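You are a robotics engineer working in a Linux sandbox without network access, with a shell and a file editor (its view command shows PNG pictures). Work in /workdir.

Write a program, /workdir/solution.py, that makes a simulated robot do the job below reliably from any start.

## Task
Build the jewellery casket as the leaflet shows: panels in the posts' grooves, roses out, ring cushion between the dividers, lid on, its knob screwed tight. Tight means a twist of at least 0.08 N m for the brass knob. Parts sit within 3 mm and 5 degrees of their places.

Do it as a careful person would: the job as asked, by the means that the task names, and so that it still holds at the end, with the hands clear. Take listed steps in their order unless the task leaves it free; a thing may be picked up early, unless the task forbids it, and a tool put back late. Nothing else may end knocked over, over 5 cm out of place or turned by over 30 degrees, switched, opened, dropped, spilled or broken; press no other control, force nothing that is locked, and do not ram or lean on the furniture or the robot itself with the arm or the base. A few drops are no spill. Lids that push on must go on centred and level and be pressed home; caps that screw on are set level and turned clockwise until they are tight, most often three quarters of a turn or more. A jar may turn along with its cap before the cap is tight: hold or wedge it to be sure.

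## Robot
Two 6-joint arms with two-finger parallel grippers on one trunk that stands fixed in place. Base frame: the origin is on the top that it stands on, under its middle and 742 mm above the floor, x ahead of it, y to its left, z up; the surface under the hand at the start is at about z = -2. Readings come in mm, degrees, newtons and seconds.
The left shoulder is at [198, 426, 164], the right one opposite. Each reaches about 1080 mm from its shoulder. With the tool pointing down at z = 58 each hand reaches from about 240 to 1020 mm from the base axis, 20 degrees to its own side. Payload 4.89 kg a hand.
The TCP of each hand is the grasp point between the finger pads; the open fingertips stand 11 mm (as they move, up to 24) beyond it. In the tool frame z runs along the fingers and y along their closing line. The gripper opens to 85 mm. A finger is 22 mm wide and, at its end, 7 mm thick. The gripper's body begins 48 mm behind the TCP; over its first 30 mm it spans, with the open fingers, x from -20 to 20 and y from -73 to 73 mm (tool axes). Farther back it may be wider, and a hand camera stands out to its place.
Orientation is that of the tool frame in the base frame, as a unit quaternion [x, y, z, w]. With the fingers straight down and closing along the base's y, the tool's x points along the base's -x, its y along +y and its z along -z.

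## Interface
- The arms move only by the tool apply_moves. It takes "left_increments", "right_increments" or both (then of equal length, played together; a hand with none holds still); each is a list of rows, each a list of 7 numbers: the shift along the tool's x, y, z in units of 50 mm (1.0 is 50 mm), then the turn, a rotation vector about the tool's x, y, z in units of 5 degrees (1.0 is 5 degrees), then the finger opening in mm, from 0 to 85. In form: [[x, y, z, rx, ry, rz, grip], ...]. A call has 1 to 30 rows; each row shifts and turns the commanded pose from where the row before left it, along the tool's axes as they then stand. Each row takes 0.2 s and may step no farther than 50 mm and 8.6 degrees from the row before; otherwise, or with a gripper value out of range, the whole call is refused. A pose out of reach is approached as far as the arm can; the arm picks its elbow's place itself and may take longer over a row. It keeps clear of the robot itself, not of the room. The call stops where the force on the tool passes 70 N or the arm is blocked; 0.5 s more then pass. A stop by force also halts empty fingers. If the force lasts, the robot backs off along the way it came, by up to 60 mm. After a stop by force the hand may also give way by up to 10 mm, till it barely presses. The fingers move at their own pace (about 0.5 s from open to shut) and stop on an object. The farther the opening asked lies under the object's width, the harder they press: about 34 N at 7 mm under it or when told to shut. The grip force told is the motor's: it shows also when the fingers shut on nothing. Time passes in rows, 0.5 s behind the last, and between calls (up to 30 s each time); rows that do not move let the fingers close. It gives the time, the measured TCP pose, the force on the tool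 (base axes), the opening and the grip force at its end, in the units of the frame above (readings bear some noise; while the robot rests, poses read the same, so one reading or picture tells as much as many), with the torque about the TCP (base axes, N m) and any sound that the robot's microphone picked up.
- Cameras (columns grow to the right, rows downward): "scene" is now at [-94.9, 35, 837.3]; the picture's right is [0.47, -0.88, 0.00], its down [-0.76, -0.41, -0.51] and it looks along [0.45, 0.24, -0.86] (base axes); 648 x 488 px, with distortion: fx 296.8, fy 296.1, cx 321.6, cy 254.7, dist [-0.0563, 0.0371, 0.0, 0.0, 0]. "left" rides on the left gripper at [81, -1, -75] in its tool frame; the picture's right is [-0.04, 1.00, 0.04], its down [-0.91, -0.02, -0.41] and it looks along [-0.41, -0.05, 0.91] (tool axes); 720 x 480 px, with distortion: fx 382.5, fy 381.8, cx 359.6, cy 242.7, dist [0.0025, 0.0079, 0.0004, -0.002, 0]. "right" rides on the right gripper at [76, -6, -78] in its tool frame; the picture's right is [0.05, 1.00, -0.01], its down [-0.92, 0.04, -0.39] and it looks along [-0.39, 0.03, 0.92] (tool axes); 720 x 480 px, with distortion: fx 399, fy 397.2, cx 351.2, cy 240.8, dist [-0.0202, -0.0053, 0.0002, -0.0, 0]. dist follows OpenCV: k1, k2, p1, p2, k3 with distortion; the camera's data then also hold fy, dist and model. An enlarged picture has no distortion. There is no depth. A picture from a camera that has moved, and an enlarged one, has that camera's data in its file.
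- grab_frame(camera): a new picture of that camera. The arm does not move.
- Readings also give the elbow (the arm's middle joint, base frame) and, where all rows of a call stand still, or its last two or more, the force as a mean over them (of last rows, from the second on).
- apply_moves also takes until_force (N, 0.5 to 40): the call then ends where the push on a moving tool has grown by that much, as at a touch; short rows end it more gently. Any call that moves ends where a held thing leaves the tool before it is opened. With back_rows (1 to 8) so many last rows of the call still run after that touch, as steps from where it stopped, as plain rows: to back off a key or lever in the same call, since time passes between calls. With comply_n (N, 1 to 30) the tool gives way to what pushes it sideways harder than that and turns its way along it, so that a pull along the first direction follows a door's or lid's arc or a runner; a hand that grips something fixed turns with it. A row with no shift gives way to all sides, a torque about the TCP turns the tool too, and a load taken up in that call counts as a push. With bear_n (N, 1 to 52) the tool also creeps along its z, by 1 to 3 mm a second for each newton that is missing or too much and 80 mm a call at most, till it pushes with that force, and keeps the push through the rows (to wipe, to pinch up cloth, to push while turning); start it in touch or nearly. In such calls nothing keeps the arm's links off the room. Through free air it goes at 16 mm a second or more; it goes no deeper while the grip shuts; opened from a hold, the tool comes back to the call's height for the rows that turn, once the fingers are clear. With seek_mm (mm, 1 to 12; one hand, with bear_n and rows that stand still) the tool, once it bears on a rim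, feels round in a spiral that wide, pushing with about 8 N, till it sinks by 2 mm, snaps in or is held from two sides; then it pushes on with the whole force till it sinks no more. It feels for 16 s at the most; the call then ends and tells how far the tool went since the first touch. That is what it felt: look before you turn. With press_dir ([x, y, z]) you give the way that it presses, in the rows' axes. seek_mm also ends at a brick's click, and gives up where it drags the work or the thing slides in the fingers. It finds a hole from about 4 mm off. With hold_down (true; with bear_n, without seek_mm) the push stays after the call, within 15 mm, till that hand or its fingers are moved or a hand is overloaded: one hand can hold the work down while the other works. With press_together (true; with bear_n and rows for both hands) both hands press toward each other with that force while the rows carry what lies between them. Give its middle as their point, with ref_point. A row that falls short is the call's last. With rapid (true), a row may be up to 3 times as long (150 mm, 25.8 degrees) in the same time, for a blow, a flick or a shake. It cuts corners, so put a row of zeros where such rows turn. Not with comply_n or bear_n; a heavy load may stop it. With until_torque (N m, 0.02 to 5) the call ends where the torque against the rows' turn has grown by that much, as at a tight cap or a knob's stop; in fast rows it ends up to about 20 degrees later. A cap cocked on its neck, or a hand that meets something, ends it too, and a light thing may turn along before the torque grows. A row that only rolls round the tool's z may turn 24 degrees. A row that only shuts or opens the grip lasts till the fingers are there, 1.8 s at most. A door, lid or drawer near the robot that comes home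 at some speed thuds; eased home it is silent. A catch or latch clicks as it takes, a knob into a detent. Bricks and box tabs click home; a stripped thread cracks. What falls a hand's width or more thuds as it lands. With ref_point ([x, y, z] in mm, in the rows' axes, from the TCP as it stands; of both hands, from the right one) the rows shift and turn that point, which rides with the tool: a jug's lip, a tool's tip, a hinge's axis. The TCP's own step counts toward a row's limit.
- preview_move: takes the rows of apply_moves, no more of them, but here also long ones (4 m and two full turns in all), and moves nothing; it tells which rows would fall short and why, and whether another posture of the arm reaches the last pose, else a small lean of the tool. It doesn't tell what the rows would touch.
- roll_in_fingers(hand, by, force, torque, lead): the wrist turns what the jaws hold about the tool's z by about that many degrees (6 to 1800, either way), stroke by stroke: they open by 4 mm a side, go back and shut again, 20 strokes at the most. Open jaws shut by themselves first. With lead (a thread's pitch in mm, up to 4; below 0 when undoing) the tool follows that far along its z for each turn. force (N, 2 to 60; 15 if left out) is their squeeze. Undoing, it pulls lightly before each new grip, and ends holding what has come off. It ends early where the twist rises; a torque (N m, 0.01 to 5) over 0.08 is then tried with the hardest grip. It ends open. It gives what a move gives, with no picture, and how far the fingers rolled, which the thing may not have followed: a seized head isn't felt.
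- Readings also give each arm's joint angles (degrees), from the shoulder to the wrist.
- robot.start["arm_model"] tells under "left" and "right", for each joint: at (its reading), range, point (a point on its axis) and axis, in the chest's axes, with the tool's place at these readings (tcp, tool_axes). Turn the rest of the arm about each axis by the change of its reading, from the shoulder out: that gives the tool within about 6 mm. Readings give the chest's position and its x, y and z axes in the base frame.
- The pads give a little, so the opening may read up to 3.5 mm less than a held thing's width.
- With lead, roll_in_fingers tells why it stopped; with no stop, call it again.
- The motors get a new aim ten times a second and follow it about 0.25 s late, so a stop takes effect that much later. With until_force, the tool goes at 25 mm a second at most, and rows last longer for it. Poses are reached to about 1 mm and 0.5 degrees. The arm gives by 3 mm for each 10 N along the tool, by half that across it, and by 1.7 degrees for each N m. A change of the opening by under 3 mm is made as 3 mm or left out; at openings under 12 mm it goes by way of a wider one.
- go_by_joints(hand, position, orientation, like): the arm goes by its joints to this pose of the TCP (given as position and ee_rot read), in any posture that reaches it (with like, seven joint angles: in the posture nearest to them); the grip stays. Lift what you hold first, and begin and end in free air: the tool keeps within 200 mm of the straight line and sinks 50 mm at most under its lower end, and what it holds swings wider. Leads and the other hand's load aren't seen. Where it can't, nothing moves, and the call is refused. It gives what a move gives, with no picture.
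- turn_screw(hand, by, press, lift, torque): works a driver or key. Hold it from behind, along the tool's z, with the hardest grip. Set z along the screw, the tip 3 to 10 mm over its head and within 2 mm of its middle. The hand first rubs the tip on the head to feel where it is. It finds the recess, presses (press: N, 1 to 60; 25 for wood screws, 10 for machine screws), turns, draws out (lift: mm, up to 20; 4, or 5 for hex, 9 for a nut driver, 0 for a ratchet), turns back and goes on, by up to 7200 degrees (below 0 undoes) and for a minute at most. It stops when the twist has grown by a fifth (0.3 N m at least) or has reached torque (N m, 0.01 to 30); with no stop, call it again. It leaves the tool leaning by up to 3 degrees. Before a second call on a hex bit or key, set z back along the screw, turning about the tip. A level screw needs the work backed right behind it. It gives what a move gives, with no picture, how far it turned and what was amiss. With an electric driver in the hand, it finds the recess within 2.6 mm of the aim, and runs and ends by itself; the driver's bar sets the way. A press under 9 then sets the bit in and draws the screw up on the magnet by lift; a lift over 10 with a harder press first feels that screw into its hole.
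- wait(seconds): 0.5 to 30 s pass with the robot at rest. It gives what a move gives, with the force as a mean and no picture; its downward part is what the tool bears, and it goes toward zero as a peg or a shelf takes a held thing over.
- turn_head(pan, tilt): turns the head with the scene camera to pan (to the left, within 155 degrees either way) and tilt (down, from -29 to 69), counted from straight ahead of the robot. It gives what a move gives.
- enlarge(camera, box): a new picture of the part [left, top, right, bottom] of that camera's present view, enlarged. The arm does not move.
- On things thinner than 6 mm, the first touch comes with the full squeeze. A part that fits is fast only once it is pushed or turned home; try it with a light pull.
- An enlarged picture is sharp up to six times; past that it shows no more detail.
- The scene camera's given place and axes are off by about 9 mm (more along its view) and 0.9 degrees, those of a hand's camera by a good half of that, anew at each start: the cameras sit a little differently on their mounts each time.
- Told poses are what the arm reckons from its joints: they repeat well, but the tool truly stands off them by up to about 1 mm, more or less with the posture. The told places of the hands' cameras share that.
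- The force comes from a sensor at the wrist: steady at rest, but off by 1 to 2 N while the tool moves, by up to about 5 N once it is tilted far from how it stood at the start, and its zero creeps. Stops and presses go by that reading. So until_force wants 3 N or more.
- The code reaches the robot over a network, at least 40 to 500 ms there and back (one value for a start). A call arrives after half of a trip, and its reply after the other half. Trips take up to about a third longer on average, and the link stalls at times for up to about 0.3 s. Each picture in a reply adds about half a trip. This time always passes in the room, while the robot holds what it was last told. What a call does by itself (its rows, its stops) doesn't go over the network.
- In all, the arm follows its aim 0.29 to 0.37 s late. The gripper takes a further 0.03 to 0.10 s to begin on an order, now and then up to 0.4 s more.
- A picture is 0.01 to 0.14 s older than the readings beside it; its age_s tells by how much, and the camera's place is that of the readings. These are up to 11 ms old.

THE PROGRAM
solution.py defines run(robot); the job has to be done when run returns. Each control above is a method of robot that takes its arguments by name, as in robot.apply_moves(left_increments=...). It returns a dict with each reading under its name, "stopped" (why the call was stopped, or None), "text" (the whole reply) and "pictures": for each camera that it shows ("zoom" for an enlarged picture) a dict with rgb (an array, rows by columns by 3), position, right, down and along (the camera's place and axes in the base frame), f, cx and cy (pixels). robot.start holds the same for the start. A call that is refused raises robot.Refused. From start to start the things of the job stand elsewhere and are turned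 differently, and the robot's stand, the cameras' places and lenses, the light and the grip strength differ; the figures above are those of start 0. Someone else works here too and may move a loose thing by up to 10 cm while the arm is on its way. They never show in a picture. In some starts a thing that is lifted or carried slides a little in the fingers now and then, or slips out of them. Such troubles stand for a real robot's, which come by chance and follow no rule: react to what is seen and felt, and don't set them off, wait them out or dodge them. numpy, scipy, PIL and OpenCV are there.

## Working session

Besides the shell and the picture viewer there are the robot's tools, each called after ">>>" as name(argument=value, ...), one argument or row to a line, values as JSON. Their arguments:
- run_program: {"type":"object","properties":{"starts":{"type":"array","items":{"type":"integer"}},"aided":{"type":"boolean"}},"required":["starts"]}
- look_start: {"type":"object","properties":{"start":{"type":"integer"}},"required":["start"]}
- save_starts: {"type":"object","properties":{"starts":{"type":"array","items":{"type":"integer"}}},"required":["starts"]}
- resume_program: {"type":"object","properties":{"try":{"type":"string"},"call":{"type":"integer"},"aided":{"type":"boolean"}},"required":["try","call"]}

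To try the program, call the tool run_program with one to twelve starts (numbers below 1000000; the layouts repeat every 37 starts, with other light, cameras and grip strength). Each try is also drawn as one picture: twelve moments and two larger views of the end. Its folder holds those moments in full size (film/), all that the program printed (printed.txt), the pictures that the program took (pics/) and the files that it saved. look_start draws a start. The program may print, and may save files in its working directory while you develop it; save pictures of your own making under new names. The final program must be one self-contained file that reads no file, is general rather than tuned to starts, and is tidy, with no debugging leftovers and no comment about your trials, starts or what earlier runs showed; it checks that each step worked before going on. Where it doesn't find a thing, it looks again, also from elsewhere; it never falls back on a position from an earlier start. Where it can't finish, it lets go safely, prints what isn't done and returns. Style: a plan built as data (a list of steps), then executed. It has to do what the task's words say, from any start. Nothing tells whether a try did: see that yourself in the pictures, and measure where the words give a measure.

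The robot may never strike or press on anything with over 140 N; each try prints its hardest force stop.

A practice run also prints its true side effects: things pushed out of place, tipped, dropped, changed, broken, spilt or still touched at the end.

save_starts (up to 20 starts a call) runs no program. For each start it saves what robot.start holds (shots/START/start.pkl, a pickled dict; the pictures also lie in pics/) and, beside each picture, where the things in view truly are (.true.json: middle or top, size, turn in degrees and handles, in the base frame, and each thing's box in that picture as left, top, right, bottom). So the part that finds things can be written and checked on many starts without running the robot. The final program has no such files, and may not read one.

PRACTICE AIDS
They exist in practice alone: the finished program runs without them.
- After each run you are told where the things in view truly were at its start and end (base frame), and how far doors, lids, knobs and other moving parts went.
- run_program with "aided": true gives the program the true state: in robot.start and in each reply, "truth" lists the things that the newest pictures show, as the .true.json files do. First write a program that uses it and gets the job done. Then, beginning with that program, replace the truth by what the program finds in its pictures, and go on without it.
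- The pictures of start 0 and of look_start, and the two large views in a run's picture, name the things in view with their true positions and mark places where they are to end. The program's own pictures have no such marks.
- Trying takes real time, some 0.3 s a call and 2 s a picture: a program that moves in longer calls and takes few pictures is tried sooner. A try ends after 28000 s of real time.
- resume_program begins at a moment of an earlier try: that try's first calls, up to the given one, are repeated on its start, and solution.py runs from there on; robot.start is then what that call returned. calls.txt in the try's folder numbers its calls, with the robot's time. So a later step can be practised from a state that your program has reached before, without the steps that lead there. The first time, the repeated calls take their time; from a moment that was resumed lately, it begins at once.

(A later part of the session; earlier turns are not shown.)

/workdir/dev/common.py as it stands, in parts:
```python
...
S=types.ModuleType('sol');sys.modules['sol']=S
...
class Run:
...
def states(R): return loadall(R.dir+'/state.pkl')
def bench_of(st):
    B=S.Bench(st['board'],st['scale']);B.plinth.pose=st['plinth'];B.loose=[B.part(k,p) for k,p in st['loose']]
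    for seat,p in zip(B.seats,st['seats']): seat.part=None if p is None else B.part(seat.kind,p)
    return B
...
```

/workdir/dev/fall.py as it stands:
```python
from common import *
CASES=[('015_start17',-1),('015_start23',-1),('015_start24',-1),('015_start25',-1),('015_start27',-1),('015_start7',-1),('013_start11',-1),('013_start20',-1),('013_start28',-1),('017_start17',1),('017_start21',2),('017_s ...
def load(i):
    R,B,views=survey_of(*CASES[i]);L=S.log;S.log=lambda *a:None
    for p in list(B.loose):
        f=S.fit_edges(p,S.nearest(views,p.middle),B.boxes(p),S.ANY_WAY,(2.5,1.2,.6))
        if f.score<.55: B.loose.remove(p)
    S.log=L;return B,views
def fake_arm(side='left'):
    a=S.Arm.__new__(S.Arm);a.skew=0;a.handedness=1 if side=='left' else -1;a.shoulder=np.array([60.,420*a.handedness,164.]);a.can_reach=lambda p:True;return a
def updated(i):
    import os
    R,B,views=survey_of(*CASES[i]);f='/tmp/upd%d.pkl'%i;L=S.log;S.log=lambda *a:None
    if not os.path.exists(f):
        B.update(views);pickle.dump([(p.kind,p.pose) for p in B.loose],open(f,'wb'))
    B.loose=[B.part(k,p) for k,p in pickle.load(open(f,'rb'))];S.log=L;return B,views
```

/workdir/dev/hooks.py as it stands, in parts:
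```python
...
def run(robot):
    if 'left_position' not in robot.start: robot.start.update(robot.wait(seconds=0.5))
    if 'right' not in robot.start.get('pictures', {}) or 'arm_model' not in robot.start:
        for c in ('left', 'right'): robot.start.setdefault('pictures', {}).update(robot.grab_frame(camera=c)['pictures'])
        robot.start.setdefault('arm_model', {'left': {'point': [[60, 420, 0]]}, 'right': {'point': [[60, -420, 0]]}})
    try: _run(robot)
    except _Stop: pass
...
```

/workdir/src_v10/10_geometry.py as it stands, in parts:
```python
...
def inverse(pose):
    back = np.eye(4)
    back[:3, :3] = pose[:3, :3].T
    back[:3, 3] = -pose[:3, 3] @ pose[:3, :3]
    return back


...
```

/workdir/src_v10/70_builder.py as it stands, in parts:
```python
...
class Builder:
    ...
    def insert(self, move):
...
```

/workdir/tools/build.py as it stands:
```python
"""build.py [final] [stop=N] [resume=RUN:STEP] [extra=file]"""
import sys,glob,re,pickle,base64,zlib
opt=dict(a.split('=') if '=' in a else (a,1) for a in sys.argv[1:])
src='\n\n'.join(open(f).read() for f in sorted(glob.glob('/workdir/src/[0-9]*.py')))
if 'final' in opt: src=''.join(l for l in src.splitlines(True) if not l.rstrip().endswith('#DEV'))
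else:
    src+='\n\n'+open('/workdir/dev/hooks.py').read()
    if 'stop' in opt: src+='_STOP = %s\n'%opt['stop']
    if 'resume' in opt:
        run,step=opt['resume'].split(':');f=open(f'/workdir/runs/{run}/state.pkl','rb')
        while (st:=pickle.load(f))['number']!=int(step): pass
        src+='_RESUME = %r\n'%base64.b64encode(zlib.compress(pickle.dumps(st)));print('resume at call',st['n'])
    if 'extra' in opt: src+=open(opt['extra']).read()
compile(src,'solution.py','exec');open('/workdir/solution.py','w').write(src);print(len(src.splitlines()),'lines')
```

View /workdir/view/a.png

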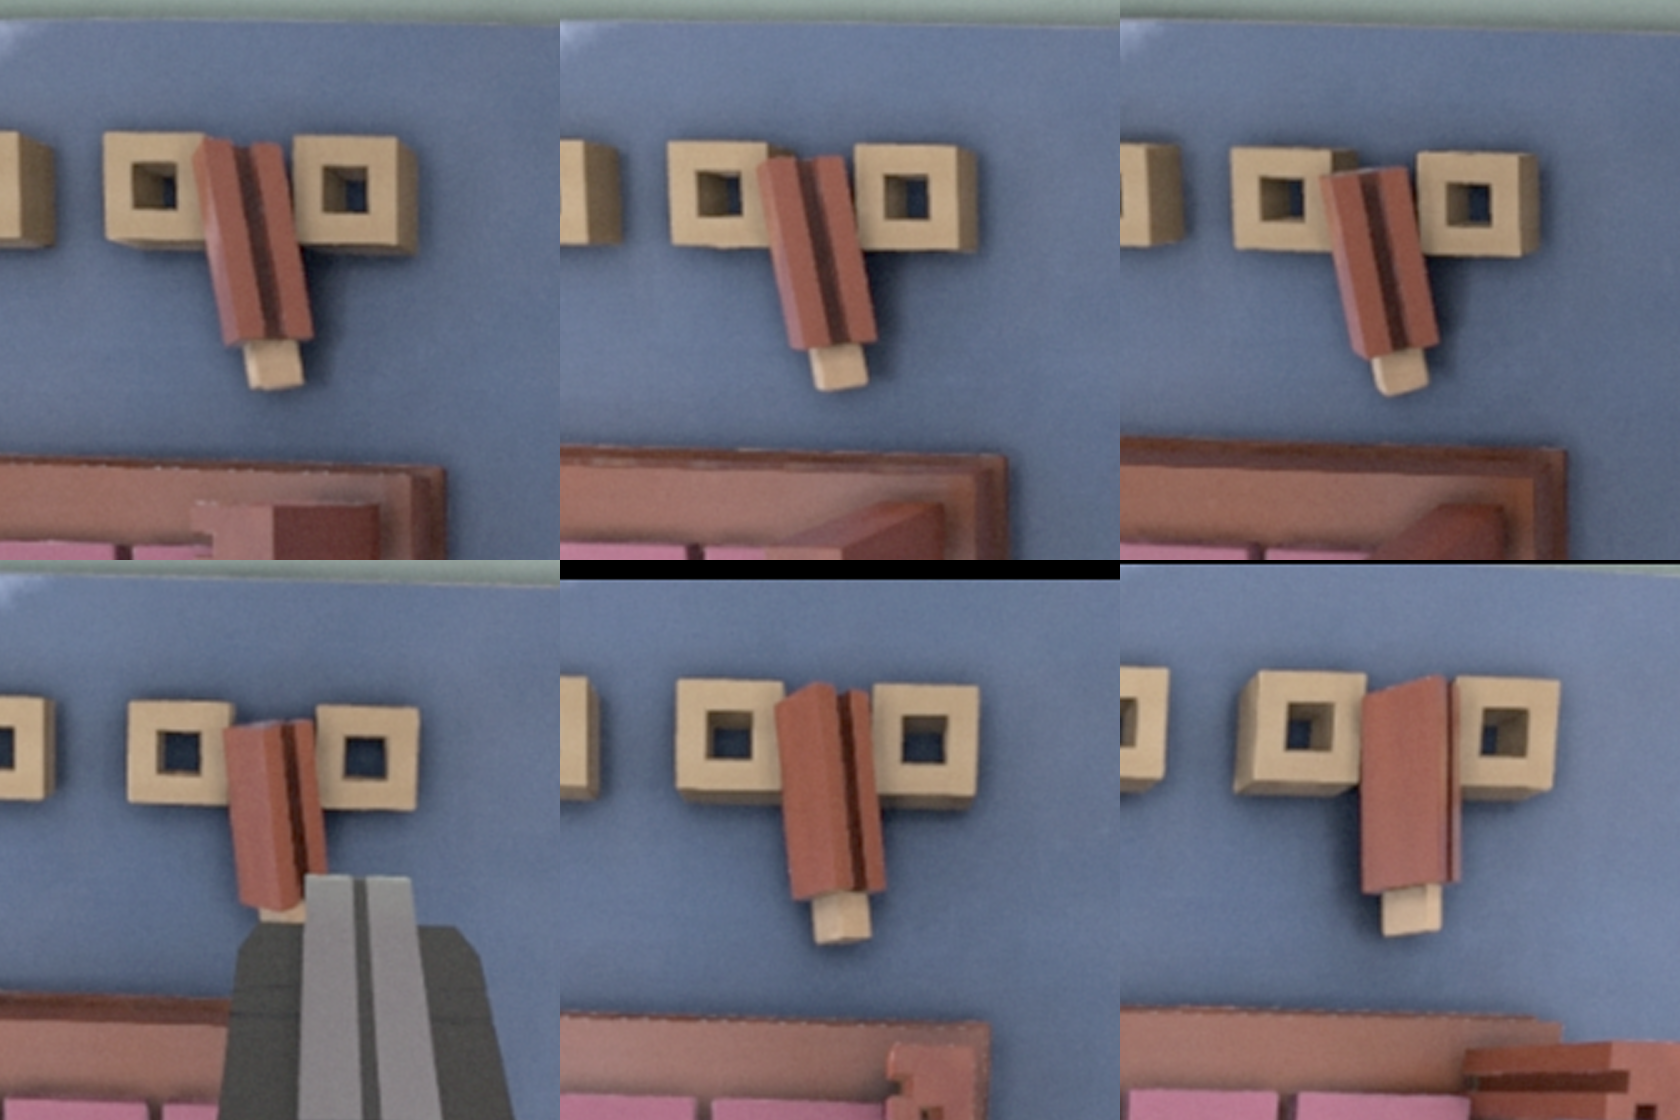

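```bash
cd /workdir && python tools/build.py stop=9 && sed -n 388,452p solution.py && cat src/50_arm.py
```

```text
2337 lines


# ---------------------------------------------------------------------------- the gripper

def tip_reach(opening):
    """How far the fingertips stand beyond the TCP: the fingers swing on 57 mm links."""
    return np.sqrt(57.0 ** 2 - (opening / 2 - 5.5) ** 2) - 33.0


def finger_boxes(opening):
    tip, gap = tip_reach(opening), opening / 2
    pieces = ((11, 0, 7, 0, 38), (8, 7, 13.5, 6, 45), (15, 0, 20, 36, 60), (19, 3, 38, 47, 75))
    return [Box.between((-half, side * (gap + inner), tip - start), (half, side * (gap + outer), tip - end))
            for half, inner, outer, start, end in pieces for side in (-1, 1)]


HAND_BOXES = [Box.between((-20, -73, -78), (20, 73, -48)),      # links
              Box.between((-45, -55, -290), (45, 55, -75)),     # body and wrist
              Box.between((45, -35, -115), (108, 35, -62))]     # camera


# ---------------------------------------------------------------------------- pictures

class View:
    """A hand camera's picture, with the hand's pose and opening at that moment."""

    def __init__(self, picture, lens, opening):
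        self.lens, self.opening = lens, opening
        self.rgb = np.asarray(picture["rgb"])
        self.size = np.array(self.rgb.shape[1::-1])
        self.told = frame(picture["position"], picture["along"], picture["right"])
        self.focal = np.array([picture["f"], picture.get("fy") or picture["f"]], float)
        self.centre = np.array([picture["cx"], picture["cy"]], float)
        self.dist = np.array(picture.get("dist", np.zeros(5)), float)
        self.matrix = np.array([[self.focal[0], 0, self.centre[0]],
                                [0, self.focal[1], self.centre[1]], [0, 0, 1]])

    @property
    def pose(self):
        return self.told @ self.lens.correction

    @property
    def eye(self):
        return self.pose[:3, 3]

    @property
    def tool(self):
        return self.told @ inverse(self.lens.mount)

    def fingers(self):
        return [box.moved(self.tool) for box in finger_boxes(self.opening)]

    def project(self, points, pose=None):
        local = carry(inverse(self.pose if pose is None else pose), points)
        depth = np.maximum(local[..., 2], 1.0)
        x, y = np.clip(local[..., 0] / depth, -9, 9), np.clip(local[..., 1] / depth, -9, 9)
        k1, k2, p1, p2, k3 = self.dist
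        r2 = np.minimum(x * x + y * y, 2.2)
        gain = 1 + r2 * (k1 + r2 * (k2 + r2 * k3))
        bent = [x * gain + 2 * p1 * x * y + p2 * (r2 + 2 * x * x),
                y * gain + 2 * p2 * x * y + p1 * (r2 + 2 * y * y)]
        return np.stack(bent, -1) * self.focal + self.centre

    def on_level(self, pixels, z):
        """Where the rays through these pixels meet the level plane at z."""
# ---------------------------------------------------------------------------- the arm

WRIST, SIDE_STEP, KNUCKLE = 242.0, 134.0, 100.0    # links from the TCP back to the forearm
WIDE_OPEN = 85.0
REST = {"left": (380, 180, 256), "right": (400, 0, 256)}    # where a hand waits, from its shoulder


def line(start, goal, step, twist=7.0):
    """Evenly spaced poses after start, up to goal."""
    six = six_of(inverse(start) @ goal)
    count = int(np.ceil(max(length(six[:3]) / step, length(six[3:]) / twist, 1e-6)))
    return [start @ motion(six * n / count) for n in range(1, count + 1)]


def backed(tool, height):
    """The tool moved up by about this much without its fingers sweeping what lies between them."""
    return shift(*height * unit(Z - tool[2, 1] * tool[:3, 1])) @ tool


class Arm:
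    """One arm with its camera. aim is the pose that the robot was last told to take."""

    def __init__(self, robot, side):
        start = robot.start
        self.robot, self.side = robot, side
        self.handedness = 1 if side == "left" else -1
        self.shoulder = np.add(start["arm_model"][side]["point"][0], start["chest position"])
        self.skew = 0.0    # how far the middle wrist joint truly stands off its reading
        self.read(start)
        self.aim, self.asked = self.pose, min(self.opening, WIDE_OPEN)
        told = View(start["pictures"][side], None, self.opening).told
        self.lens = Lens(inverse(self.pose) @ told, np.eye(4))

    def read(self, reply):
        told = shift(*reply[self.side + "_position"])
        told[:3, :3] = Rotation.from_quat(reply[self.side + "_ee_rot"]).as_matrix()
        self.pose = self.skewed(told, self.skew)
        self.force = np.array(reply[self.side + "_ft_force"], float)
        self.moment = np.array(reply[self.side + "_moment"], float)  #DEV
        self.opening = float(reply[self.side + "_gripper_width"])
        self.stopped = reply["stopped"]

    def neutral(self, position, direction):
        """The tool pose that points this way with the last joint in the middle of its range."""
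        wrist = position - WRIST * unit(direction) - self.shoulder
        aside = np.degrees(np.arcsin(min(1.0, SIDE_STEP / length(wrist[:2]))))
        across = turn(Z, heading(wrist) + self.handedness * aside)[:3, 1]
        return frame(position, direction, np.cross(across, direction))

    def skewed(self, pose, degrees):
        """The tool pose with the middle wrist joint turned on by so much."""
        wrist = self.neutral(pose[:3, 3], pose[:3, 2]) @ shift(z=-WRIST)
        return wrist @ turn(X, degrees) @ inverse(wrist) @ pose

    def roll(self, pose):
        return heading((inverse(self.neutral(pose[:3, 3], pose[:3, 2])) @ pose)[:3, 0])

    def reaches(self, pose):
        """Whether the arm can take this pose, clear of its own base and of the trunk."""
        wrist = carry(pose, -WRIST * Z)
        knuckle = wrist + KNUCKLE * self.neutral(pose[:3, 3], pose[:3, 2])[:3, 0]
        camera = carry(pose, (95, 0, -85)) - self.shoulder
        return (length((wrist - self.shoulder)[:2]) > 215 and 202 < length(knuckle - self.shoulder) < 790
                and knuckle[2] > 125 and min(length(wrist[:2]), length(knuckle[:2])) > 70
                and abs(self.roll(pose)) < 168 and length([*camera[:2], max(camera[2], 0)]) > 150)

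    def strain(self, points):
        """How far these points lie from the middle of the arm's range."""
        return np.abs(length((points - self.shoulder)[..., :2]) - 520)

    def arc(self, start, goal, step, twist):
        """Poses from start to goal that swing round the shoulder and keep the last joint in range."""
        ends = []
        for pose in (start, goal):
            x, y, z = pose[:3, 3] - self.shoulder
            ends.append(np.r_[heading((x, y)), np.hypot(x, y), z, self.roll(pose), pose[:3, 2]])
        fine = [self.neutral(self.shoulder + carry(turn(Z, swing), (radius, 0, z)), way) @ turn(Z, roll)
                for swing, radius, z, roll, *way in np.linspace(*ends, 241)]
        efforts = [max(np.divide(apart(a, b), (step, twist))) for a, b in zip(fine[::8], fine[8::8])]
        total = np.r_[0, np.cumsum(efforts)]
        marks = np.linspace(0, total[-1], int(total[-1]) + 2)[1:-1]
        return [fine[round(8 * np.interp(mark, total, range(len(total))))] for mark in marks] + [goal]

    def rows(self, poses):
        told = [self.skewed(pose, -self.skew) for pose in [self.aim] + poses]
        steps = [six_of(inverse(a) @ b) for a, b in zip(told, told[1:])]
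        return [[*map(float, six / (50, 50, 50, 5, 5, 5)), float(self.asked)] for six in steps]

    def can_follow(self, poses):
        some = poses[::-(len(poses) // 30 + 1)][::-1]
        text = self.robot.preview_move(**{self.side + "_increments": self.rows(some)})["text"]
        if "every row is in reach" not in text: log("preview", P(poses[-1]), text[:400])  #DEV
        return "every row is in reach" in text

    def can_reach(self, pose):
        """Whether the robot itself finds that the hand can come down to this pose, and a little past it."""
        start, end = (raised(each, 250 - each[2, 3]) for each in (self.aim, pose))
        past = shift(*3 * unit(self.shoulder[:2] - pose[:2, 3]), -4) @ pose
        inward = shift(*-4 * unit(pose[:2, 3])) @ pose
        return self.can_follow([start] + self.arc(start, end, 100.0, 25.0) + line(end, past, 40.0) + [inward])

    def follow(self, poses, **guard):
        """Moves through the poses; tells whether the guard (until_force or until_torque) ended it."""
        poses = [pose for a, b in zip([self.aim] + poses, poses) for pose in line(a, b, 49.0, 8.5)]
        for first in range(0, len(poses), 30):
            some = poses[first:first + 30]
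            self.read(self.robot.apply_moves(**{self.side + "_increments": self.rows(some)}, **guard))
            self.aim = self.pose if self.stopped else trued(some[-1])
            if self.stopped and guard and "asked" in self.stopped:
                return True
            if self.stopped:
                raise Trouble("the arm stopped: " + self.stopped)
        return False

    def is_at(self, goal):
        distance, angle = apart(self.pose, goal)
        return distance < 4 and angle < 2

    def fly(self, poses):
        """Moves through free air and comes to rest."""
        goal = poses[-1]
        for _ in range(2):
            self.follow(poses + [goal] * 2)
            if self.is_at(goal):
                self.aim = goal @ motion(six_of(inverse(goal) @ self.pose) / 2)
                return
            log("SHORT", six_of(inverse(goal) @ self.pose))  #DEV
            self.aim, poses = self.pose, line(self.pose, goal, 10.0)
            if len(poses) > 2:
                break
        raise Trouble("the hand fell short of its aim")

    def glide(self, goal, step=25.0):
        self.fly(line(self.aim, goal, step))

    def rise(self, height, step=15.0):
        self.glide(raised(self.aim, height), step)

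    def park(self):
        """Goes up as far as it can, and over to its resting place."""
        rest = self.neutral(self.shoulder + REST[self.side], -Z)
        for height in (rest[2, 3], 320, 240):
            above = raised(self.aim, height - self.aim[2, 3])
            path = line(self.aim, above, 40.0) + self.arc(above, rest, 40.0, 8.0)
            if self.can_follow(path):
                return self.fly(path)
        raise Trouble(f"the {self.side} hand finds no way back")

    def feel(self, goal, force, step):
        """Moves toward the goal; tells whether this much force stopped it on the way."""
        self.aim = self.pose
        start = self.pose  #DEV
        touched = self.follow(line(self.aim, goal, step, step / 2), until_force=force)
        self.aim = self.pose
        log("feel %.1f of %.1f" % (start[2, 3] - self.pose[2, 3], start[2, 3] - goal[2, 3]), touched, force, self.force, self.moment @ self.pose[:3, :3], six_of(inverse(goal) @ self.pose)[[0, 1, 4, 5]])  #DEV
        if not touched and not self.is_at(goal):
            raise Trouble("the hand fell short of its aim")
        return touched

    def twist(self, pivot, degrees, torque):
        """Turns about the upright line through the pivot; tells whether this much torque stopped it."""
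        self.aim = self.pose
        steps = np.linspace(0, degrees, int(abs(degrees)) + 2)[1:]
        start = self.pose  #DEV
        stopped = self.follow([twisted(self.pose, pivot, step) for step in steps], until_torque=torque)
        log("twist %.1f of %.1f" % (apart(start, self.pose)[1], degrees), stopped, self.force, self.moment)  #DEV
        return stopped

    def screw(self, degrees, torque, lead):
        """Turns what lies between the fingers clockwise; tells whether this much torque stopped it."""
        self.read(self.robot.roll_in_fingers(hand=self.side, by=degrees, torque=torque, lead=lead))
        log("screw", six_of(inverse(self.aim) @ self.pose), self.force, self.opening)  #DEV
        self.aim, self.asked = self.pose, min(self.opening, WIDE_OPEN)
        if self.stopped and "asked" not in self.stopped:
            raise Trouble("the turning stopped: " + self.stopped)
        return bool(self.stopped)

    def settle(self, goal, miss):
        """Comes to rest at the goal so closely that miss(pose) is below one, if it can.

        The joints stick in small moves, so each try is a hop that stirs them all."""
        neutral = self.neutral(goal[:3, 3], goal[:3, 2])
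        hop = shift(z=8) @ neutral @ motion((0, 0, 0, 1.0, 0, 1.8)) @ inverse(neutral)
        for tries in range(1, 12):
            self.follow([hop @ goal] * 2 + [goal] * 2)
            self.aim = goal @ motion(six_of(inverse(goal) @ self.pose) / min(tries + 0.5, 4))
            if miss(self.pose) < 0.9 + tries / 15:
                break
        log("settle", tries, "%.2f" % miss(self.pose), six_of(inverse(goal) @ self.pose))  #DEV

    def grip(self, opening):
        self.asked = float(np.clip(opening, 0, WIDE_OPEN))
        self.follow([self.aim] * 3)

    def clasp(self, width):
        """Closes the fingers; tells whether they hold a thing of this width."""
        self.grip(width - 9)
        log("gripped", self.opening, self.force)  #DEV
        return max(width - 5.0, 2.0) < self.opening < width + 2.0

    def view(self, picture):
        view = View(picture, self.lens, self.opening)
        view.told = self.skewed(view.tool, self.skew) @ self.lens.mount
        return view

    def look(self):
        return self.view(self.robot.grab_frame(camera=self.side)["pictures"][self.side])

    def zoom(self, view, points):
        """An enlarged picture of these points in the present view."""
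        pixels = np.clip(view.project(points), 0, view.size)
        low, high = pixels.min(0) - 12, pixels.max(0) + 12
        half = np.clip(((high - low) / view.size).max(), 1 / 6, 1) * view.size / 2
        middle = np.clip((low + high) / 2, half, view.size - half)
        box = [int(round(edge)) for edge in (*(middle - half), *(middle + half))]
        return self.view(self.robot.enlarge(camera=self.side, box=box)["pictures"]["zoom"])
```

>>> run_program(
  starts=[247],
)

```text
start 247: the program ran to its end; ended at 617 s after 474 calls; force stops 0; side effects: none; picture: runs/034_start247/film.png
truly, at the start (base frame, mm): corner post middle [463.0, 416.0, 28.0], turned 21.0 degrees; corner post middle [371.0, 372.0, 29.0], turned -138.0 degrees; corner post middle [334.0, 339.0, 29.0], turned 129.0 degrees; corner post middle [290.0, 276.0, 28.0], turned 159.0 degrees; long rose panel middle [627.0, 378.0, 22.0], turned 42.0 degrees; long rose panel middle [656.0, 345.0, 22.0], turned -138.0 degrees; short rose panel middle [568.0, 443.0, 22.0], turned 41.0 degrees; short rose panel middle [524.0, 490.0, 22.0], turned 52.0 degrees; divider middle [553.0, 468.0, 15.0], turned 42.0 degrees; divider middle [598.0, 410.0, 15.0], turned 9.0 degrees; ring cushion middle [221.0, 222.0, 13.0], turned 39.0 degrees; casket lid middle [304.0, 91.0, 19.0], turned -60.0 degrees; brass knob middle [176.0, 144.0, 11.0], turned -154.0 degrees; casket leaflet middle [621.0, 103.0, 123.0], turned -139.0 degrees; casket plinth middle [445.0, 252.0, 10.0], turned -138.0 degrees; blue work board middle [419.0, 280.0, 1.0], turned -138.0 degrees
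truly, at the end (base frame, mm): corner post middle [354.0, 238.0, 34.0], turned -48.0 degrees; corner post middle [469.0, 340.0, 34.0], turned -138.0 degrees; corner post middle [420.0, 164.0, 34.0], turned 42.0 degrees; corner post middle [534.0, 266.0, 34.0], turned 131.0 degrees; long rose panel middle [478.0, 215.0, 39.0], turned 42.0 degrees; long rose panel middle [412.0, 290.0, 39.0], turned -138.0 degrees; short rose panel middle [568.0, 443.0, 22.0], turned 41.0 degrees; short rose panel middle [387.0, 201.0, 39.0], turned -48.0 degrees; divider middle [553.0, 468.0, 15.0], turned 42.0 degrees; divider middle [598.0, 410.0, 15.0], turned 9.0 degrees; ring cushion middle [221.0, 221.0, 13.0], turned 39.0 degrees; casket lid middle [304.0, 91.0, 19.0], turned -60.0 degrees; brass knob middle [176.0, 144.0, 11.0], turned -154.0 degrees; casket plinth middle [444.0, 252.0, 10.0], turned -138.0 degrees; blue work board middle [419.0, 280.0, 1.0], turned -138.0 degrees; casket leaflet middle [621.0, 103.0, 123.0], turned -139.0 degrees
```

```bash
cd /workdir && sed -i "s/for c in ('left', 'right'): robot.start/for c in ('left', 'right', 'scene'): robot.start/" dev/hooks.py && python tools/build.py stop=2 && python - <<'E'
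import pickle,glob
s=pickle.load(open(sorted(glob.glob('/workdir/shots/*/start.pkl'))[0],'rb'));print(s['arm_model']['left']['point'][0],s['chest position'])
E
```

```text
2337 lines
[60.0, 420.0, 0.0] [-0.1, -0.0, 164.0]
```

>>> resume_program(
  try="033_start247",
  call=624,
)

```text
start 247: the program ran to its end; ended at 839 s after 104 calls; force stops 0; side effects: none; picture: runs/035_start247/film.png
truly, at the start (base frame, mm): corner post middle [463.0, 416.0, 28.0], turned 21.0 degrees; corner post middle [371.0, 372.0, 29.0], turned -138.0 degrees; corner post middle [334.0, 339.0, 29.0], turned 129.0 degrees; corner post middle [290.0, 276.0, 28.0], turned 159.0 degrees; long rose panel middle [627.0, 378.0, 22.0], turned 42.0 degrees; long rose panel middle [656.0, 345.0, 22.0], turned -138.0 degrees; short rose panel middle [568.0, 443.0, 22.0], turned 41.0 degrees; short rose panel middle [524.0, 490.0, 22.0], turned 52.0 degrees; divider middle [553.0, 468.0, 15.0], turned 42.0 degrees; divider middle [598.0, 410.0, 15.0], turned 9.0 degrees; ring cushion middle [221.0, 222.0, 13.0], turned 39.0 degrees; casket lid middle [304.0, 91.0, 19.0], turned -60.0 degrees; brass knob middle [176.0, 144.0, 11.0], turned -154.0 degrees; casket leaflet middle [621.0, 103.0, 123.0], turned -139.0 degrees; casket plinth middle [445.0, 252.0, 10.0], turned -138.0 degrees; blue work board middle [419.0, 280.0, 1.0], turned -138.0 degrees
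truly, at the end (base frame, mm): corner post middle [405.0, 374.0, 12.0], turned 45.0 degrees; corner post middle [468.0, 340.0, 34.0], turned -138.0 degrees; corner post middle [421.0, 164.0, 34.0], turned 41.0 degrees; corner post middle [534.0, 266.0, 34.0], turned 132.0 degrees; long rose panel middle [627.0, 378.0, 22.0], turned 42.0 degrees; long rose panel middle [656.0, 345.0, 22.0], turned -138.0 degrees; short rose panel middle [568.0, 443.0, 22.0], turned 41.0 degrees; divider middle [598.0, 410.0, 15.0], turned 9.0 degrees; ring cushion middle [221.0, 222.0, 13.0], turned 39.0 degrees; casket lid middle [304.0, 91.0, 19.0], turned -60.0 degrees; brass knob middle [176.0, 144.0, 11.0], turned -154.0 degrees; casket leaflet middle [621.0, 103.0, 123.0], turned -139.0 degrees; casket plinth middle [445.0, 252.0, 10.0], turned -138.0 degrees; blue work board middle [419.0, 281.0, 1.0], turned -138.0 degrees
```

```bash
cd /workdir && cut -c1-220 runs/035_start247/log.txt; cat > /tmp/r.py <<'E'
import sys; sys.path.insert(0,'/workdir/dev')
from common import *
R=Run('035_start247');st=states(R)[-1];B=bench_of(st)
for p in B.loose:
    if p.kind=='post': print(p.middle,p.tilt);print(S.inverse(B.board)@p.pose)
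E
python /tmp/r.py; cat dev/t_plan.py | head -40; cat dev/t8.py | head -60
```

```text
[0 0] ==== PLAN 0 free the hand
[0 0] ==== PLAN 1 park the right arm
[2 738] ==== PLAN 2 find the work board
[5 742] board match 0.657 (415.3 281.7 4.5 yaw 42.0 tilt 0.0)
[11 747] plinth match 0.924
[11 747] lid match 0.8
[11 747] board (440.1 254.2 4.5 yaw -138.0 tilt 0.0) (301.3 93.0 14.4 yaw -60.0 tilt 0.0)
[14 751] inlay 0.97 0.992 (300.9 94.1 11.0 yaw -59.6 tilt 0.4)
[17 754] inlay 0.97 0.991 (301.6 91.2 11.6 yaw -59.5 tilt 0.7)
[20 757] inlay 0.97 0.997 (300.9 94.3 12.8 yaw -59.6 tilt 0.8)
[23 760] inlay 0.97 0.995 (300.9 93.7 11.5 yaw -59.6 tilt 0.4)
[26 763] inlay 0.97 0.997 (302.5 92.1 12.5 yaw -59.5 tilt 0.3)
[29 766] inlay 0.941 0.991 (297.0 98.5 15.7 yaw -59.8 tilt 0.6)
[32 769] inlay 0.97 0.995 (302.8 94.0 11.2 yaw -59.7 tilt 1.1)
[35 772] inlay 0.97 0.996 (300.3 92.3 10.8 yaw -59.5 tilt 0.1)
[38 776] inlay 0.97 0.995 (305.1 95.3 11.0 yaw -59.5 tilt 0.5)
[41 780] inlay 0.97 0.996 (308.7 92.7 10.8 yaw -59.6 tilt 0.3)
[44 786] inlay 0.97 0.996 (300.5 89.4 10.8 yaw -59.6 tilt 0.3)
[47 790] inlay 0.97 0.998 (304.0 86.6 10.6 yaw -59.6 tilt 0.6)
[47 790] calibration [ 0.8   0.08  8.27 -0.37 -0.04  0.69] (304.7 91.3 6.7 yaw -60.2 tilt 0.0) 0.961 -0.057 [0.21 0.16 0.25 0.41 0.11 0.55 0.19 0.1  0.15 0.11 0.16 0.12]
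[56 801] plinth match 0.919
[56 801] plinth (444.8 252.6 -2.6 yaw -138.2 tilt 0.0) [np.float64(0.65), np.float64(0.65), np.float64(0.65)] 0.62 -1.325
[56 801] ==== PLAN 3 find the parts
[101 839] ==== STEP 1 survey
[101 839] plinth match 0.915
[101 839] track 0.62 [ 0.1  -0.14 -0.12 -0.   -0.01 -0.03]
[101 839] lid match 0.798
[101 839] lid (304.4 91.5 6.6 yaw -60.2 tilt 0.0) 0.925
[101 839] standing cushion match 0.62 fit 0.69 cover 1.00 (221.1 221.2 -3.1 yaw 39.0 tilt 0.5)
[101 839] grooves [np.float64(0.53), np.float64(0.66), np.float64(0.7), np.float64(0.59)]
[101 839] standing post match 0.57 fit 0.70 cover 1.00 (420.6 164.4 2.1 yaw 41.4 tilt 0.3)
[101 839] grooves [np.float64(0.38), np.float64(0.35), np.float64(0.37), np.float64(0.41)]
[101 839] standing post match 0.55 fit 0.41 cover 1.00 (538.5 270.7 -5.2 yaw 131.1 tilt 0.5)
[101 839] grooves [np.float64(0.33), np.float64(0.32), np.float64(0.3), np.float64(0.34)]
[101 839] standing post match 0.50 fit 0.34 cover 1.00 (473.7 344.6 -6.3 yaw 131.7 tilt 0.5)
[101 839] grooves [np.float64(0.33), np.float64(0.29), np.float64(0.32), np.float64(0.35)]
[101 839] standing post match 0.42 fit 0.35 cover 1.00 (531.7 262.4 -4.0 yaw 142.8 tilt 0.3)
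[101 839] grooves [np.float64(0.15), np.float64(0.15), np.float64(0.14), np.float64(0.15)]
[101 839] standing post match 0.41 fit 0.15 cover 1.00 (187.8 -35.8 -1.7 yaw -54.4 tilt 0.1)
[101 839] grooves [np.float64(0.21), np.float64(0.22), np.float64(0.24), np.float64(0.23)]
[101 839] standing post match 0.39 fit 0.24 cover 0.51 (675.1 364.7 -3.3 yaw 83.5 tilt 0.3)
[101 839] grooves [np.float64(0.27), np.float64(0.22), np.float64(0.19), np.float64(0.24)]
[101 839] standing post match 0.38 fit 0.27 cover 0.46 (470.9 122.9 -0.4 yaw -49.5 tilt 0.8)
[101 839] grooves [np.float64(0.16), np.float64(0.15), np.float64(0.15), np.float64(0.17)]
[101 839] standing post match 0.38 fit 0.17 cover 1.00 (215.9 -68.7 -2.1 yaw 143.8 tilt 0.1)
[101 839] grooves [np.float64(0.23), np.float64(0.22), np.float64(0.19), np.float64(0.18)]
[101 839] standing post match 0.36 fit 0.23 cover 1.00 (234.3 -89.8 -3.2 yaw -139.8 tilt 0.1)
[101 839] grooves [np.float64(0.23), np.float64(0.22), np.float64(0.24), np.float64(0.22)]
[101 839] standing post match 0.35 fit 0.24 cover 0.50 (649.7 349.2 -2.1 yaw 38.2 tilt 0.0)
[101 839] grooves [np.float64(0.28), np.float64(0.26), np.float64(0.26), np.float64(0.26)]
[101 839] standing post match 0.34 fit 0.28 cover 1.00 (464.9 337.7 -2.0 yaw -108.9 tilt 0.5)
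[101 839] grooves [np.float64(0.22), np.float64(0.2), np.float64(0.22), np.float64(0.22)]
[101 839] standing post match 0.34 fit 0.22 cover 0.52 (611.1 313.3 -3.7 yaw 132.4 tilt 0.7)
[101 839] grooves [np.float64(0.18), np.float64(0.18), np.float64(0.19), np.float64(0.19)]
[101 839] standing post match 0.33 fit 0.19 cover 0.74 (480.9 128.5 -2.4 yaw -150.6 tilt 0.1)
[101 839] standing long panel match 0.57 fit 0.78 cover 1.00 (655.7 345.9 -2.7 yaw -138.1 tilt 0.7)
[101 839] standing long panel match 0.55 fit 0.67 cover 1.00 (626.4 378.7 -2.5 yaw -138.1 tilt 0.6)
[101 839] standing short panel match 0.53 fit 0.71 cover 1.00 (568.1 443.8 -2.7 yaw -139.0 tilt 0.1)
[101 839] standing short panel match 0.51 fit 0.74 cover 1.00 (523.9 490.5 -3.0 yaw -127.9 tilt 0.1)
[101 839] standing divider match 0.47 fit 0.76 cover 1.00 (552.8 468.6 -2.6 yaw -138.0 tilt 0.2)
[101 839] standing divider match 0.46 fit 0.15 cover 0.68 (205.3 -65.7 -2.6 yaw -50.3 tilt 0.0)
[101 839] standing divider match 0.45 fit 0.73 cover 1.00 (597.5 411.1 -2.6 yaw 9.3 tilt 0.4)
[101 839] standing knob match 0.68 fit 0.70 cover 0.96 (176.2 144.5 -1.8 yaw -145.0 tilt 0.3)
[101 839] grooves [np.float64(0.56), np.float64(0.67), np.float64(0.65), np.float64(0.52)]
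[101 839] grooves [np.float64(0.44), np.float64(0.54), np.float64(0.6), np.float64(0.51)]
[101 839] grooves [np.float64(0.51), np.float64(0.44), np.float64(0.41), np.float64(0.46)]
[101 839] grooves [np.float64(0.41), np.float64(0.36), np.float64(0.4), np.float64(0.48)]
[101 839] grooves [np.float64(0.51), np.float64(0.44), np.float64(0.41), np.float64(0.46)]
[101 839] grooves [np.float64(0.41), np.float64(0.36), np.float64(0.4), np.float64(0.48)]
[101 839] grooves [np.float64(0.62), np.float64(0.54), np.float64(0.48), np.float64(0.56)]
[101 839] grooves [np.float64(0.68), np.float64(0.55), np.float64(0.62), np.float64(0.75)]
[101 839] grooves [np.float64(0.51), np.float64(0.44), np.float64(0.41), np.float64(0.46)]
[101 839] grooves [np.float64(0.37), np.float64(0.31), np.float64(0.32), np.float64(0.37)]
[101 839] grooves [np.float64(0.73), np.float64(0.61), np.float64(0.53), np.float64(0.66)]
[101 839] grooves [np.float64(0.54), np.float64(0.46), np.float64(0.52), np.float64(0.6)]
[101 839] grooves [np.float64(0.74), np.float64(0.61), np.float64(0.53), np.float64(0.66)]
[101 839] grooves [np.float64(0.54), np.float64(0.46), np.float64(0.51), np.float64(0.6)]
[101 839] grooves [np.float64(0.48), np.float64(0.4), np.float64(0.4), np.float64(0.47)]
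[101 839] grooves [np.float64(0.41), np.float64(0.34), np.float64(0.34), np.float64(0.41)]
[101 839] grooves [np.float64(0.61), np.float64(0.54), np.float64(0.47), np.float64(0.56)]
[101 839] grooves [np.float64(0.68), np.float64(0.55), np.float64(0.62), np.float64(0.75)]
[101 839] grooves [np.float64(0.56), np.float64(0.67), np.float64(0.65), np.float64(0.52)]
[101 839] grooves [np.float64(0.36), np.float64(0.44), np.float64(0.48), np.float64(0.4)]
[101 839] grooves [np.float64(0.6), np.float64(0.54), np.float64(0.46), np.float64(0.52)]
[101 839] grooves [np.float64(0.61), np.float64(0.53), np.float64(0.66), np.float64(0.73)]
[101 839] grooves [np.float64(0.48), np.float64(0.41), np.float64(0.36), np.float64(0.4)]
[101 839] grooves [np.float64(0.44), np.float64(0.41), np.float64(0.46), np.float64(0.5)]
[101 839] grooves [np.float64(0.45), np.float64(0.5), np.float64(0.44), np.float64(0.41)]
[101 839] grooves [np.float64(0.34), np.float64(0.31), np.float64(0.4), np.float64(0.4)]
[101 839] grooves [np.float64(0.67), np.float64(0.65), np.float64(0.52), np.float64(0.56)]
[101 839] grooves [np.float64(0.51), np.float64(0.44), np.float64(0.54), np.float64(0.6)]
[101 839] grooves [np.float64(0.67), np.float64(0.65), np.float64(0.52), np.float64(0.56)]
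[101 839] grooves [np.float64(0.31), np.float64(0.32), np.float64(0.39), np.float64(0.38)]
[101 839] grooves [np.float64(0.54), np.float64(0.48), np.float64(0.56), np.float64(0.61)]
[101 839] grooves [np.float64(0.75), np.float64(0.68), np.float64(0.55), np.float64(0.62)]
[101 839] grooves [np.float64(0.32), np.float64(0.38), np.float64(0.33), np.float64(0.31)]
[101 839] grooves [np.float64(0.32), np.float64(0.38), np.float64(0.44), np.float64(0.36)]
[101 839] grooves [np.float64(0.34), np.float64(0.32), np.float64(0.34), np.float64(0.36)]
[101 839] grooves [np.float64(0.4), np.float64(0.39), np.float64(0.35), np.float64(0.37)]
[101 839] fallen [('post', 0.75, [534, 267, 32], 0)]
[101 839] grooves [np.float64(0.74), np.float64(0.61), np.float64(0.53), np.float64(0.66)]
[101 839] grooves [np.float64(0.74), np.float64(0.61), np.float64(0.53), np.float64(0.66)]
[101 839] grooves [np.float64(0.73), np.float64(0.61), np.float64(0.53), np.float64(0.66)]
[101 839] grooves [np.float64(0.67), np.float64(0.65), np.float64(0.52), np.float64(0.56)]
[101 839] grooves [np.float64(0.67), np.float64(0.65), np.float64(0.52), np.float64(0.56)]
[101 839] grooves [np.float64(0.67), np.float64(0.65), np.float64(0.52), np.float64(0.56)]
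[101 839] grooves [np.float64(0.67), np.float64(0.65), np.float64(0.52), np.float64(0.56)]
[101 839] grooves [np.float64(0.6), np.float64(0.51), np.float64(0.44), np.float64(0.54)]
[101 839] grooves [np.float64(0.6), np.float64(0.51), np.float64(0.44), np.float64(0.54)]
[101 839] grooves [np.float64(0.6), np.float64(0.54), np.float64(0.46), np.float64(0.51)]
[101 839] grooves [np.float64(0.6), np.float64(0.54), np.float64(0.46), np.float64(0.51)]
[101 839] grooves [np.float64(0.6), np.float64(0.54), np.float64(0.46), np.float64(0.52)]
[101 839] grooves [np.float64(0.51), np.float64(0.44), np.float64(0.41), np.float64(0.46)]
[101 839] grooves [np.float64(0.51), np.float64(0.44), np.float64(0.41), np.float64(0.46)]
[101 839] grooves [np.float64(0.51), np.float64(0.44), np.float64(0.41), np.float64(0.46)]
[101 839] grooves [np.float64(0.51), np.float64(0.44), np.float64(0.41), np.float64(0.46)]
[101 839] grooves [np.float64(0.51), np.float64(0.44), np.float64(0.41), np.float64(0.46)]
[101 839] fallen [('post', 0.74, [468, 340, 32], 0)]
[101 839] grooves [np.float64(0.67), np.float64(0.65), np.float64(0.52), np.float64(0.56)]
[101 839] grooves [np.float64(0.67), np.float64(0.65), np.float64(0.52), np.float64(0.56)]
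[101 839] grooves [np.float64(0.67), np.float64(0.65), np.float64(0.52), np.float64(0.56)]
[101 839] grooves [np.float64(0.67), np.float64(0.65), np.float64(0.52), np.float64(0.56)]
[101 839] grooves [np.float64(0.6), np.float64(0.51), np.float64(0.44), np.float64(0.55)]
[101 839] grooves [np.float64(0.6), np.float64(0.51), np.float64(0.44), np.float64(0.54)]
[101 839] grooves [np.float64(0.51), np.float64(0.44), np.float64(0.41), np.float64(0.46)]
[101 839] grooves [np.float64(0.51), np.float64(0.44), np.float64(0.41), np.float64(0.46)]
[101 839] grooves [np.float64(0.51), np.float64(0.44), np.float64(0.41), np.float64(0.46)]
[101 839] grooves [np.float64(0.51), np.float64(0.44), np.float64(0.41), np.float64(0.46)]
[101 839] grooves [np.float64(0.51), np.float64(0.44), np.float64(0.41), np.float64(0.46)]
[101 839] fallen [('post', 0.67, [405, 374, 11], 87)]
[101 839] roses 0.0 -0.617
[101 839] roses 0.0 2.079
[101 839] roses 0.0 3.513
[101 839] roses 0.0 2.941
[101 839] survey ['lid', 'cushion', 'post', 'long panel', 'long panel', 'short panel', 'short panel', 'divider', 'divider', 'knob', 'post', 'post', 'post']
[101 839] ==== PLAN 4 stand up what lies
[101 839] ==== STEP 2 rescue post
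[420.69 164.49  32.21] 0.2666946029489713
[[-1.   -0.01 -0.   76.81]
 [ 0.01 -1.   -0.   49.61]
 [-0.   -0.    1.    4.7 ]
 [ 0.    0.    0.    1.  ]]
[534.24 266.65  32.23] 0.38904221096062697
[[ -0.01   1.    -0.   -75.94]
 [ -1.    -0.01   0.01  49.01]
 [  0.01   0.     1.     4.72]
 [  0.     0.     0.     1.  ]]
[467.97 340.5   32.33] 0.36472476086709205
[[  1.     0.01  -0.01 -75.75]
 [ -0.01   1.     0.   -50.14]
 [  0.01  -0.     1.     4.83]
 [  0.     0.     0.     1.  ]]
[404.78 374.16  11.08] 86.62464364876416
[[ -0.68  -0.73   0.12 -54.76]
 [ -0.04  -0.13  -0.99 -87.45]
 [  0.74  -0.67   0.06  11.88]
 [  0.     0.     0.     1.  ]]
from common import *
S.log=lambda *a:0
class R: pass
def truth(n):
    T={}
    for f in glob.glob(f'/workdir/shots/{n}/pics/*.true.json'):
        for t in json.load(open(f))['things']: T[(t['name'],tuple(t.get('centre',[0])))]=t
    return list(T.values())
for n in list(range(37))+[38]:
    T=truth(n)
    if not any('plinth' in t['name'] for t in T): continue
    r=R();r.start=pickle.load(open(f'/workdir/shots/{n}/start.pkl','rb'));arm=S.Arm(r,'left')
    k=[t for t in T if 'plinth' in t['name']][0]['size'][0]/199
    parts=[S.Part(NAMES[t['name']],S.shape_of(NAMES[t['name']],k),S.shift(*t['centre'][:2],t['foot_top_z'][0])@S.turn(S.Z,t['yaw']+180*('panel' in t['name']))) for t in T if t['name'] in NAMES and t['tilt']<5]
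    pl=[p for p in parts if p.kind=='plinth'][0];b=S.Bench(pl,pl.pose);b.loose=[p for p in parts if p is not pl]
    out=[];t0=time.time()
    for kind in S.HANDLING:
        while (ps:=[p for p in b.loose if p.kind==kind]):
            try: m=b.plan(arm,ps)
            except S.Trouble as e: out.append(kind[:2]+':NONE');b.loose.remove(ps[0]);continue
            out.append('%s:%.1f%s%s'%(kind[:2],m.cost,'p%d'%m.grasp.pitch if m.grasp.pitch else '','' if m.seat else 'ASIDE'))
            m.part.pose=m.goal
            if m.seat: m.seat.part=m.part;b.loose.remove(m.part)
    print(n,round(arm.roll(arm.pose)),r.start['left_joint angles'][6],' '.join(out),'%.0fs'%(time.time()-t0),flush=True)
from fall import *
arm=fake_arm();R=Run('024_start196');st=[s for s in states(R) if s['number']==4][0];B=bench_of(st);p=B.loose[0]
print(S.carry(S.inverse(B.board),p.middle),B.scale,p.pose[2,3]-B.board[2,3],p.size[2])
g=B.picks(arm,p);print(len(g))
best={}
for x in g: best.setdefault(x.pitch,x)
for k,x in best.items():
    T=p.pose@x.pose;print(k,round(x.cost,1),S.carry(S.inverse(x.pose),[0,0,17.15*B.scale])-[0,0,S.tip_reach(x.width)],x.opening,S.carry(T,S.hand_points(round(x.opening)))[:,2].min()-B.board[2,3])
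best={}
for x in S.knob_grasps(p):
    T=p.pose@x.pose;low=S.carry(T,S.hand_points(round(x.opening)))[:,2].min()-B.board[2,3]
    if T[2,2]<-.2: best[x.pitch]=max(best.get(x.pitch,-99),round(float(low),1))
print(best)
```

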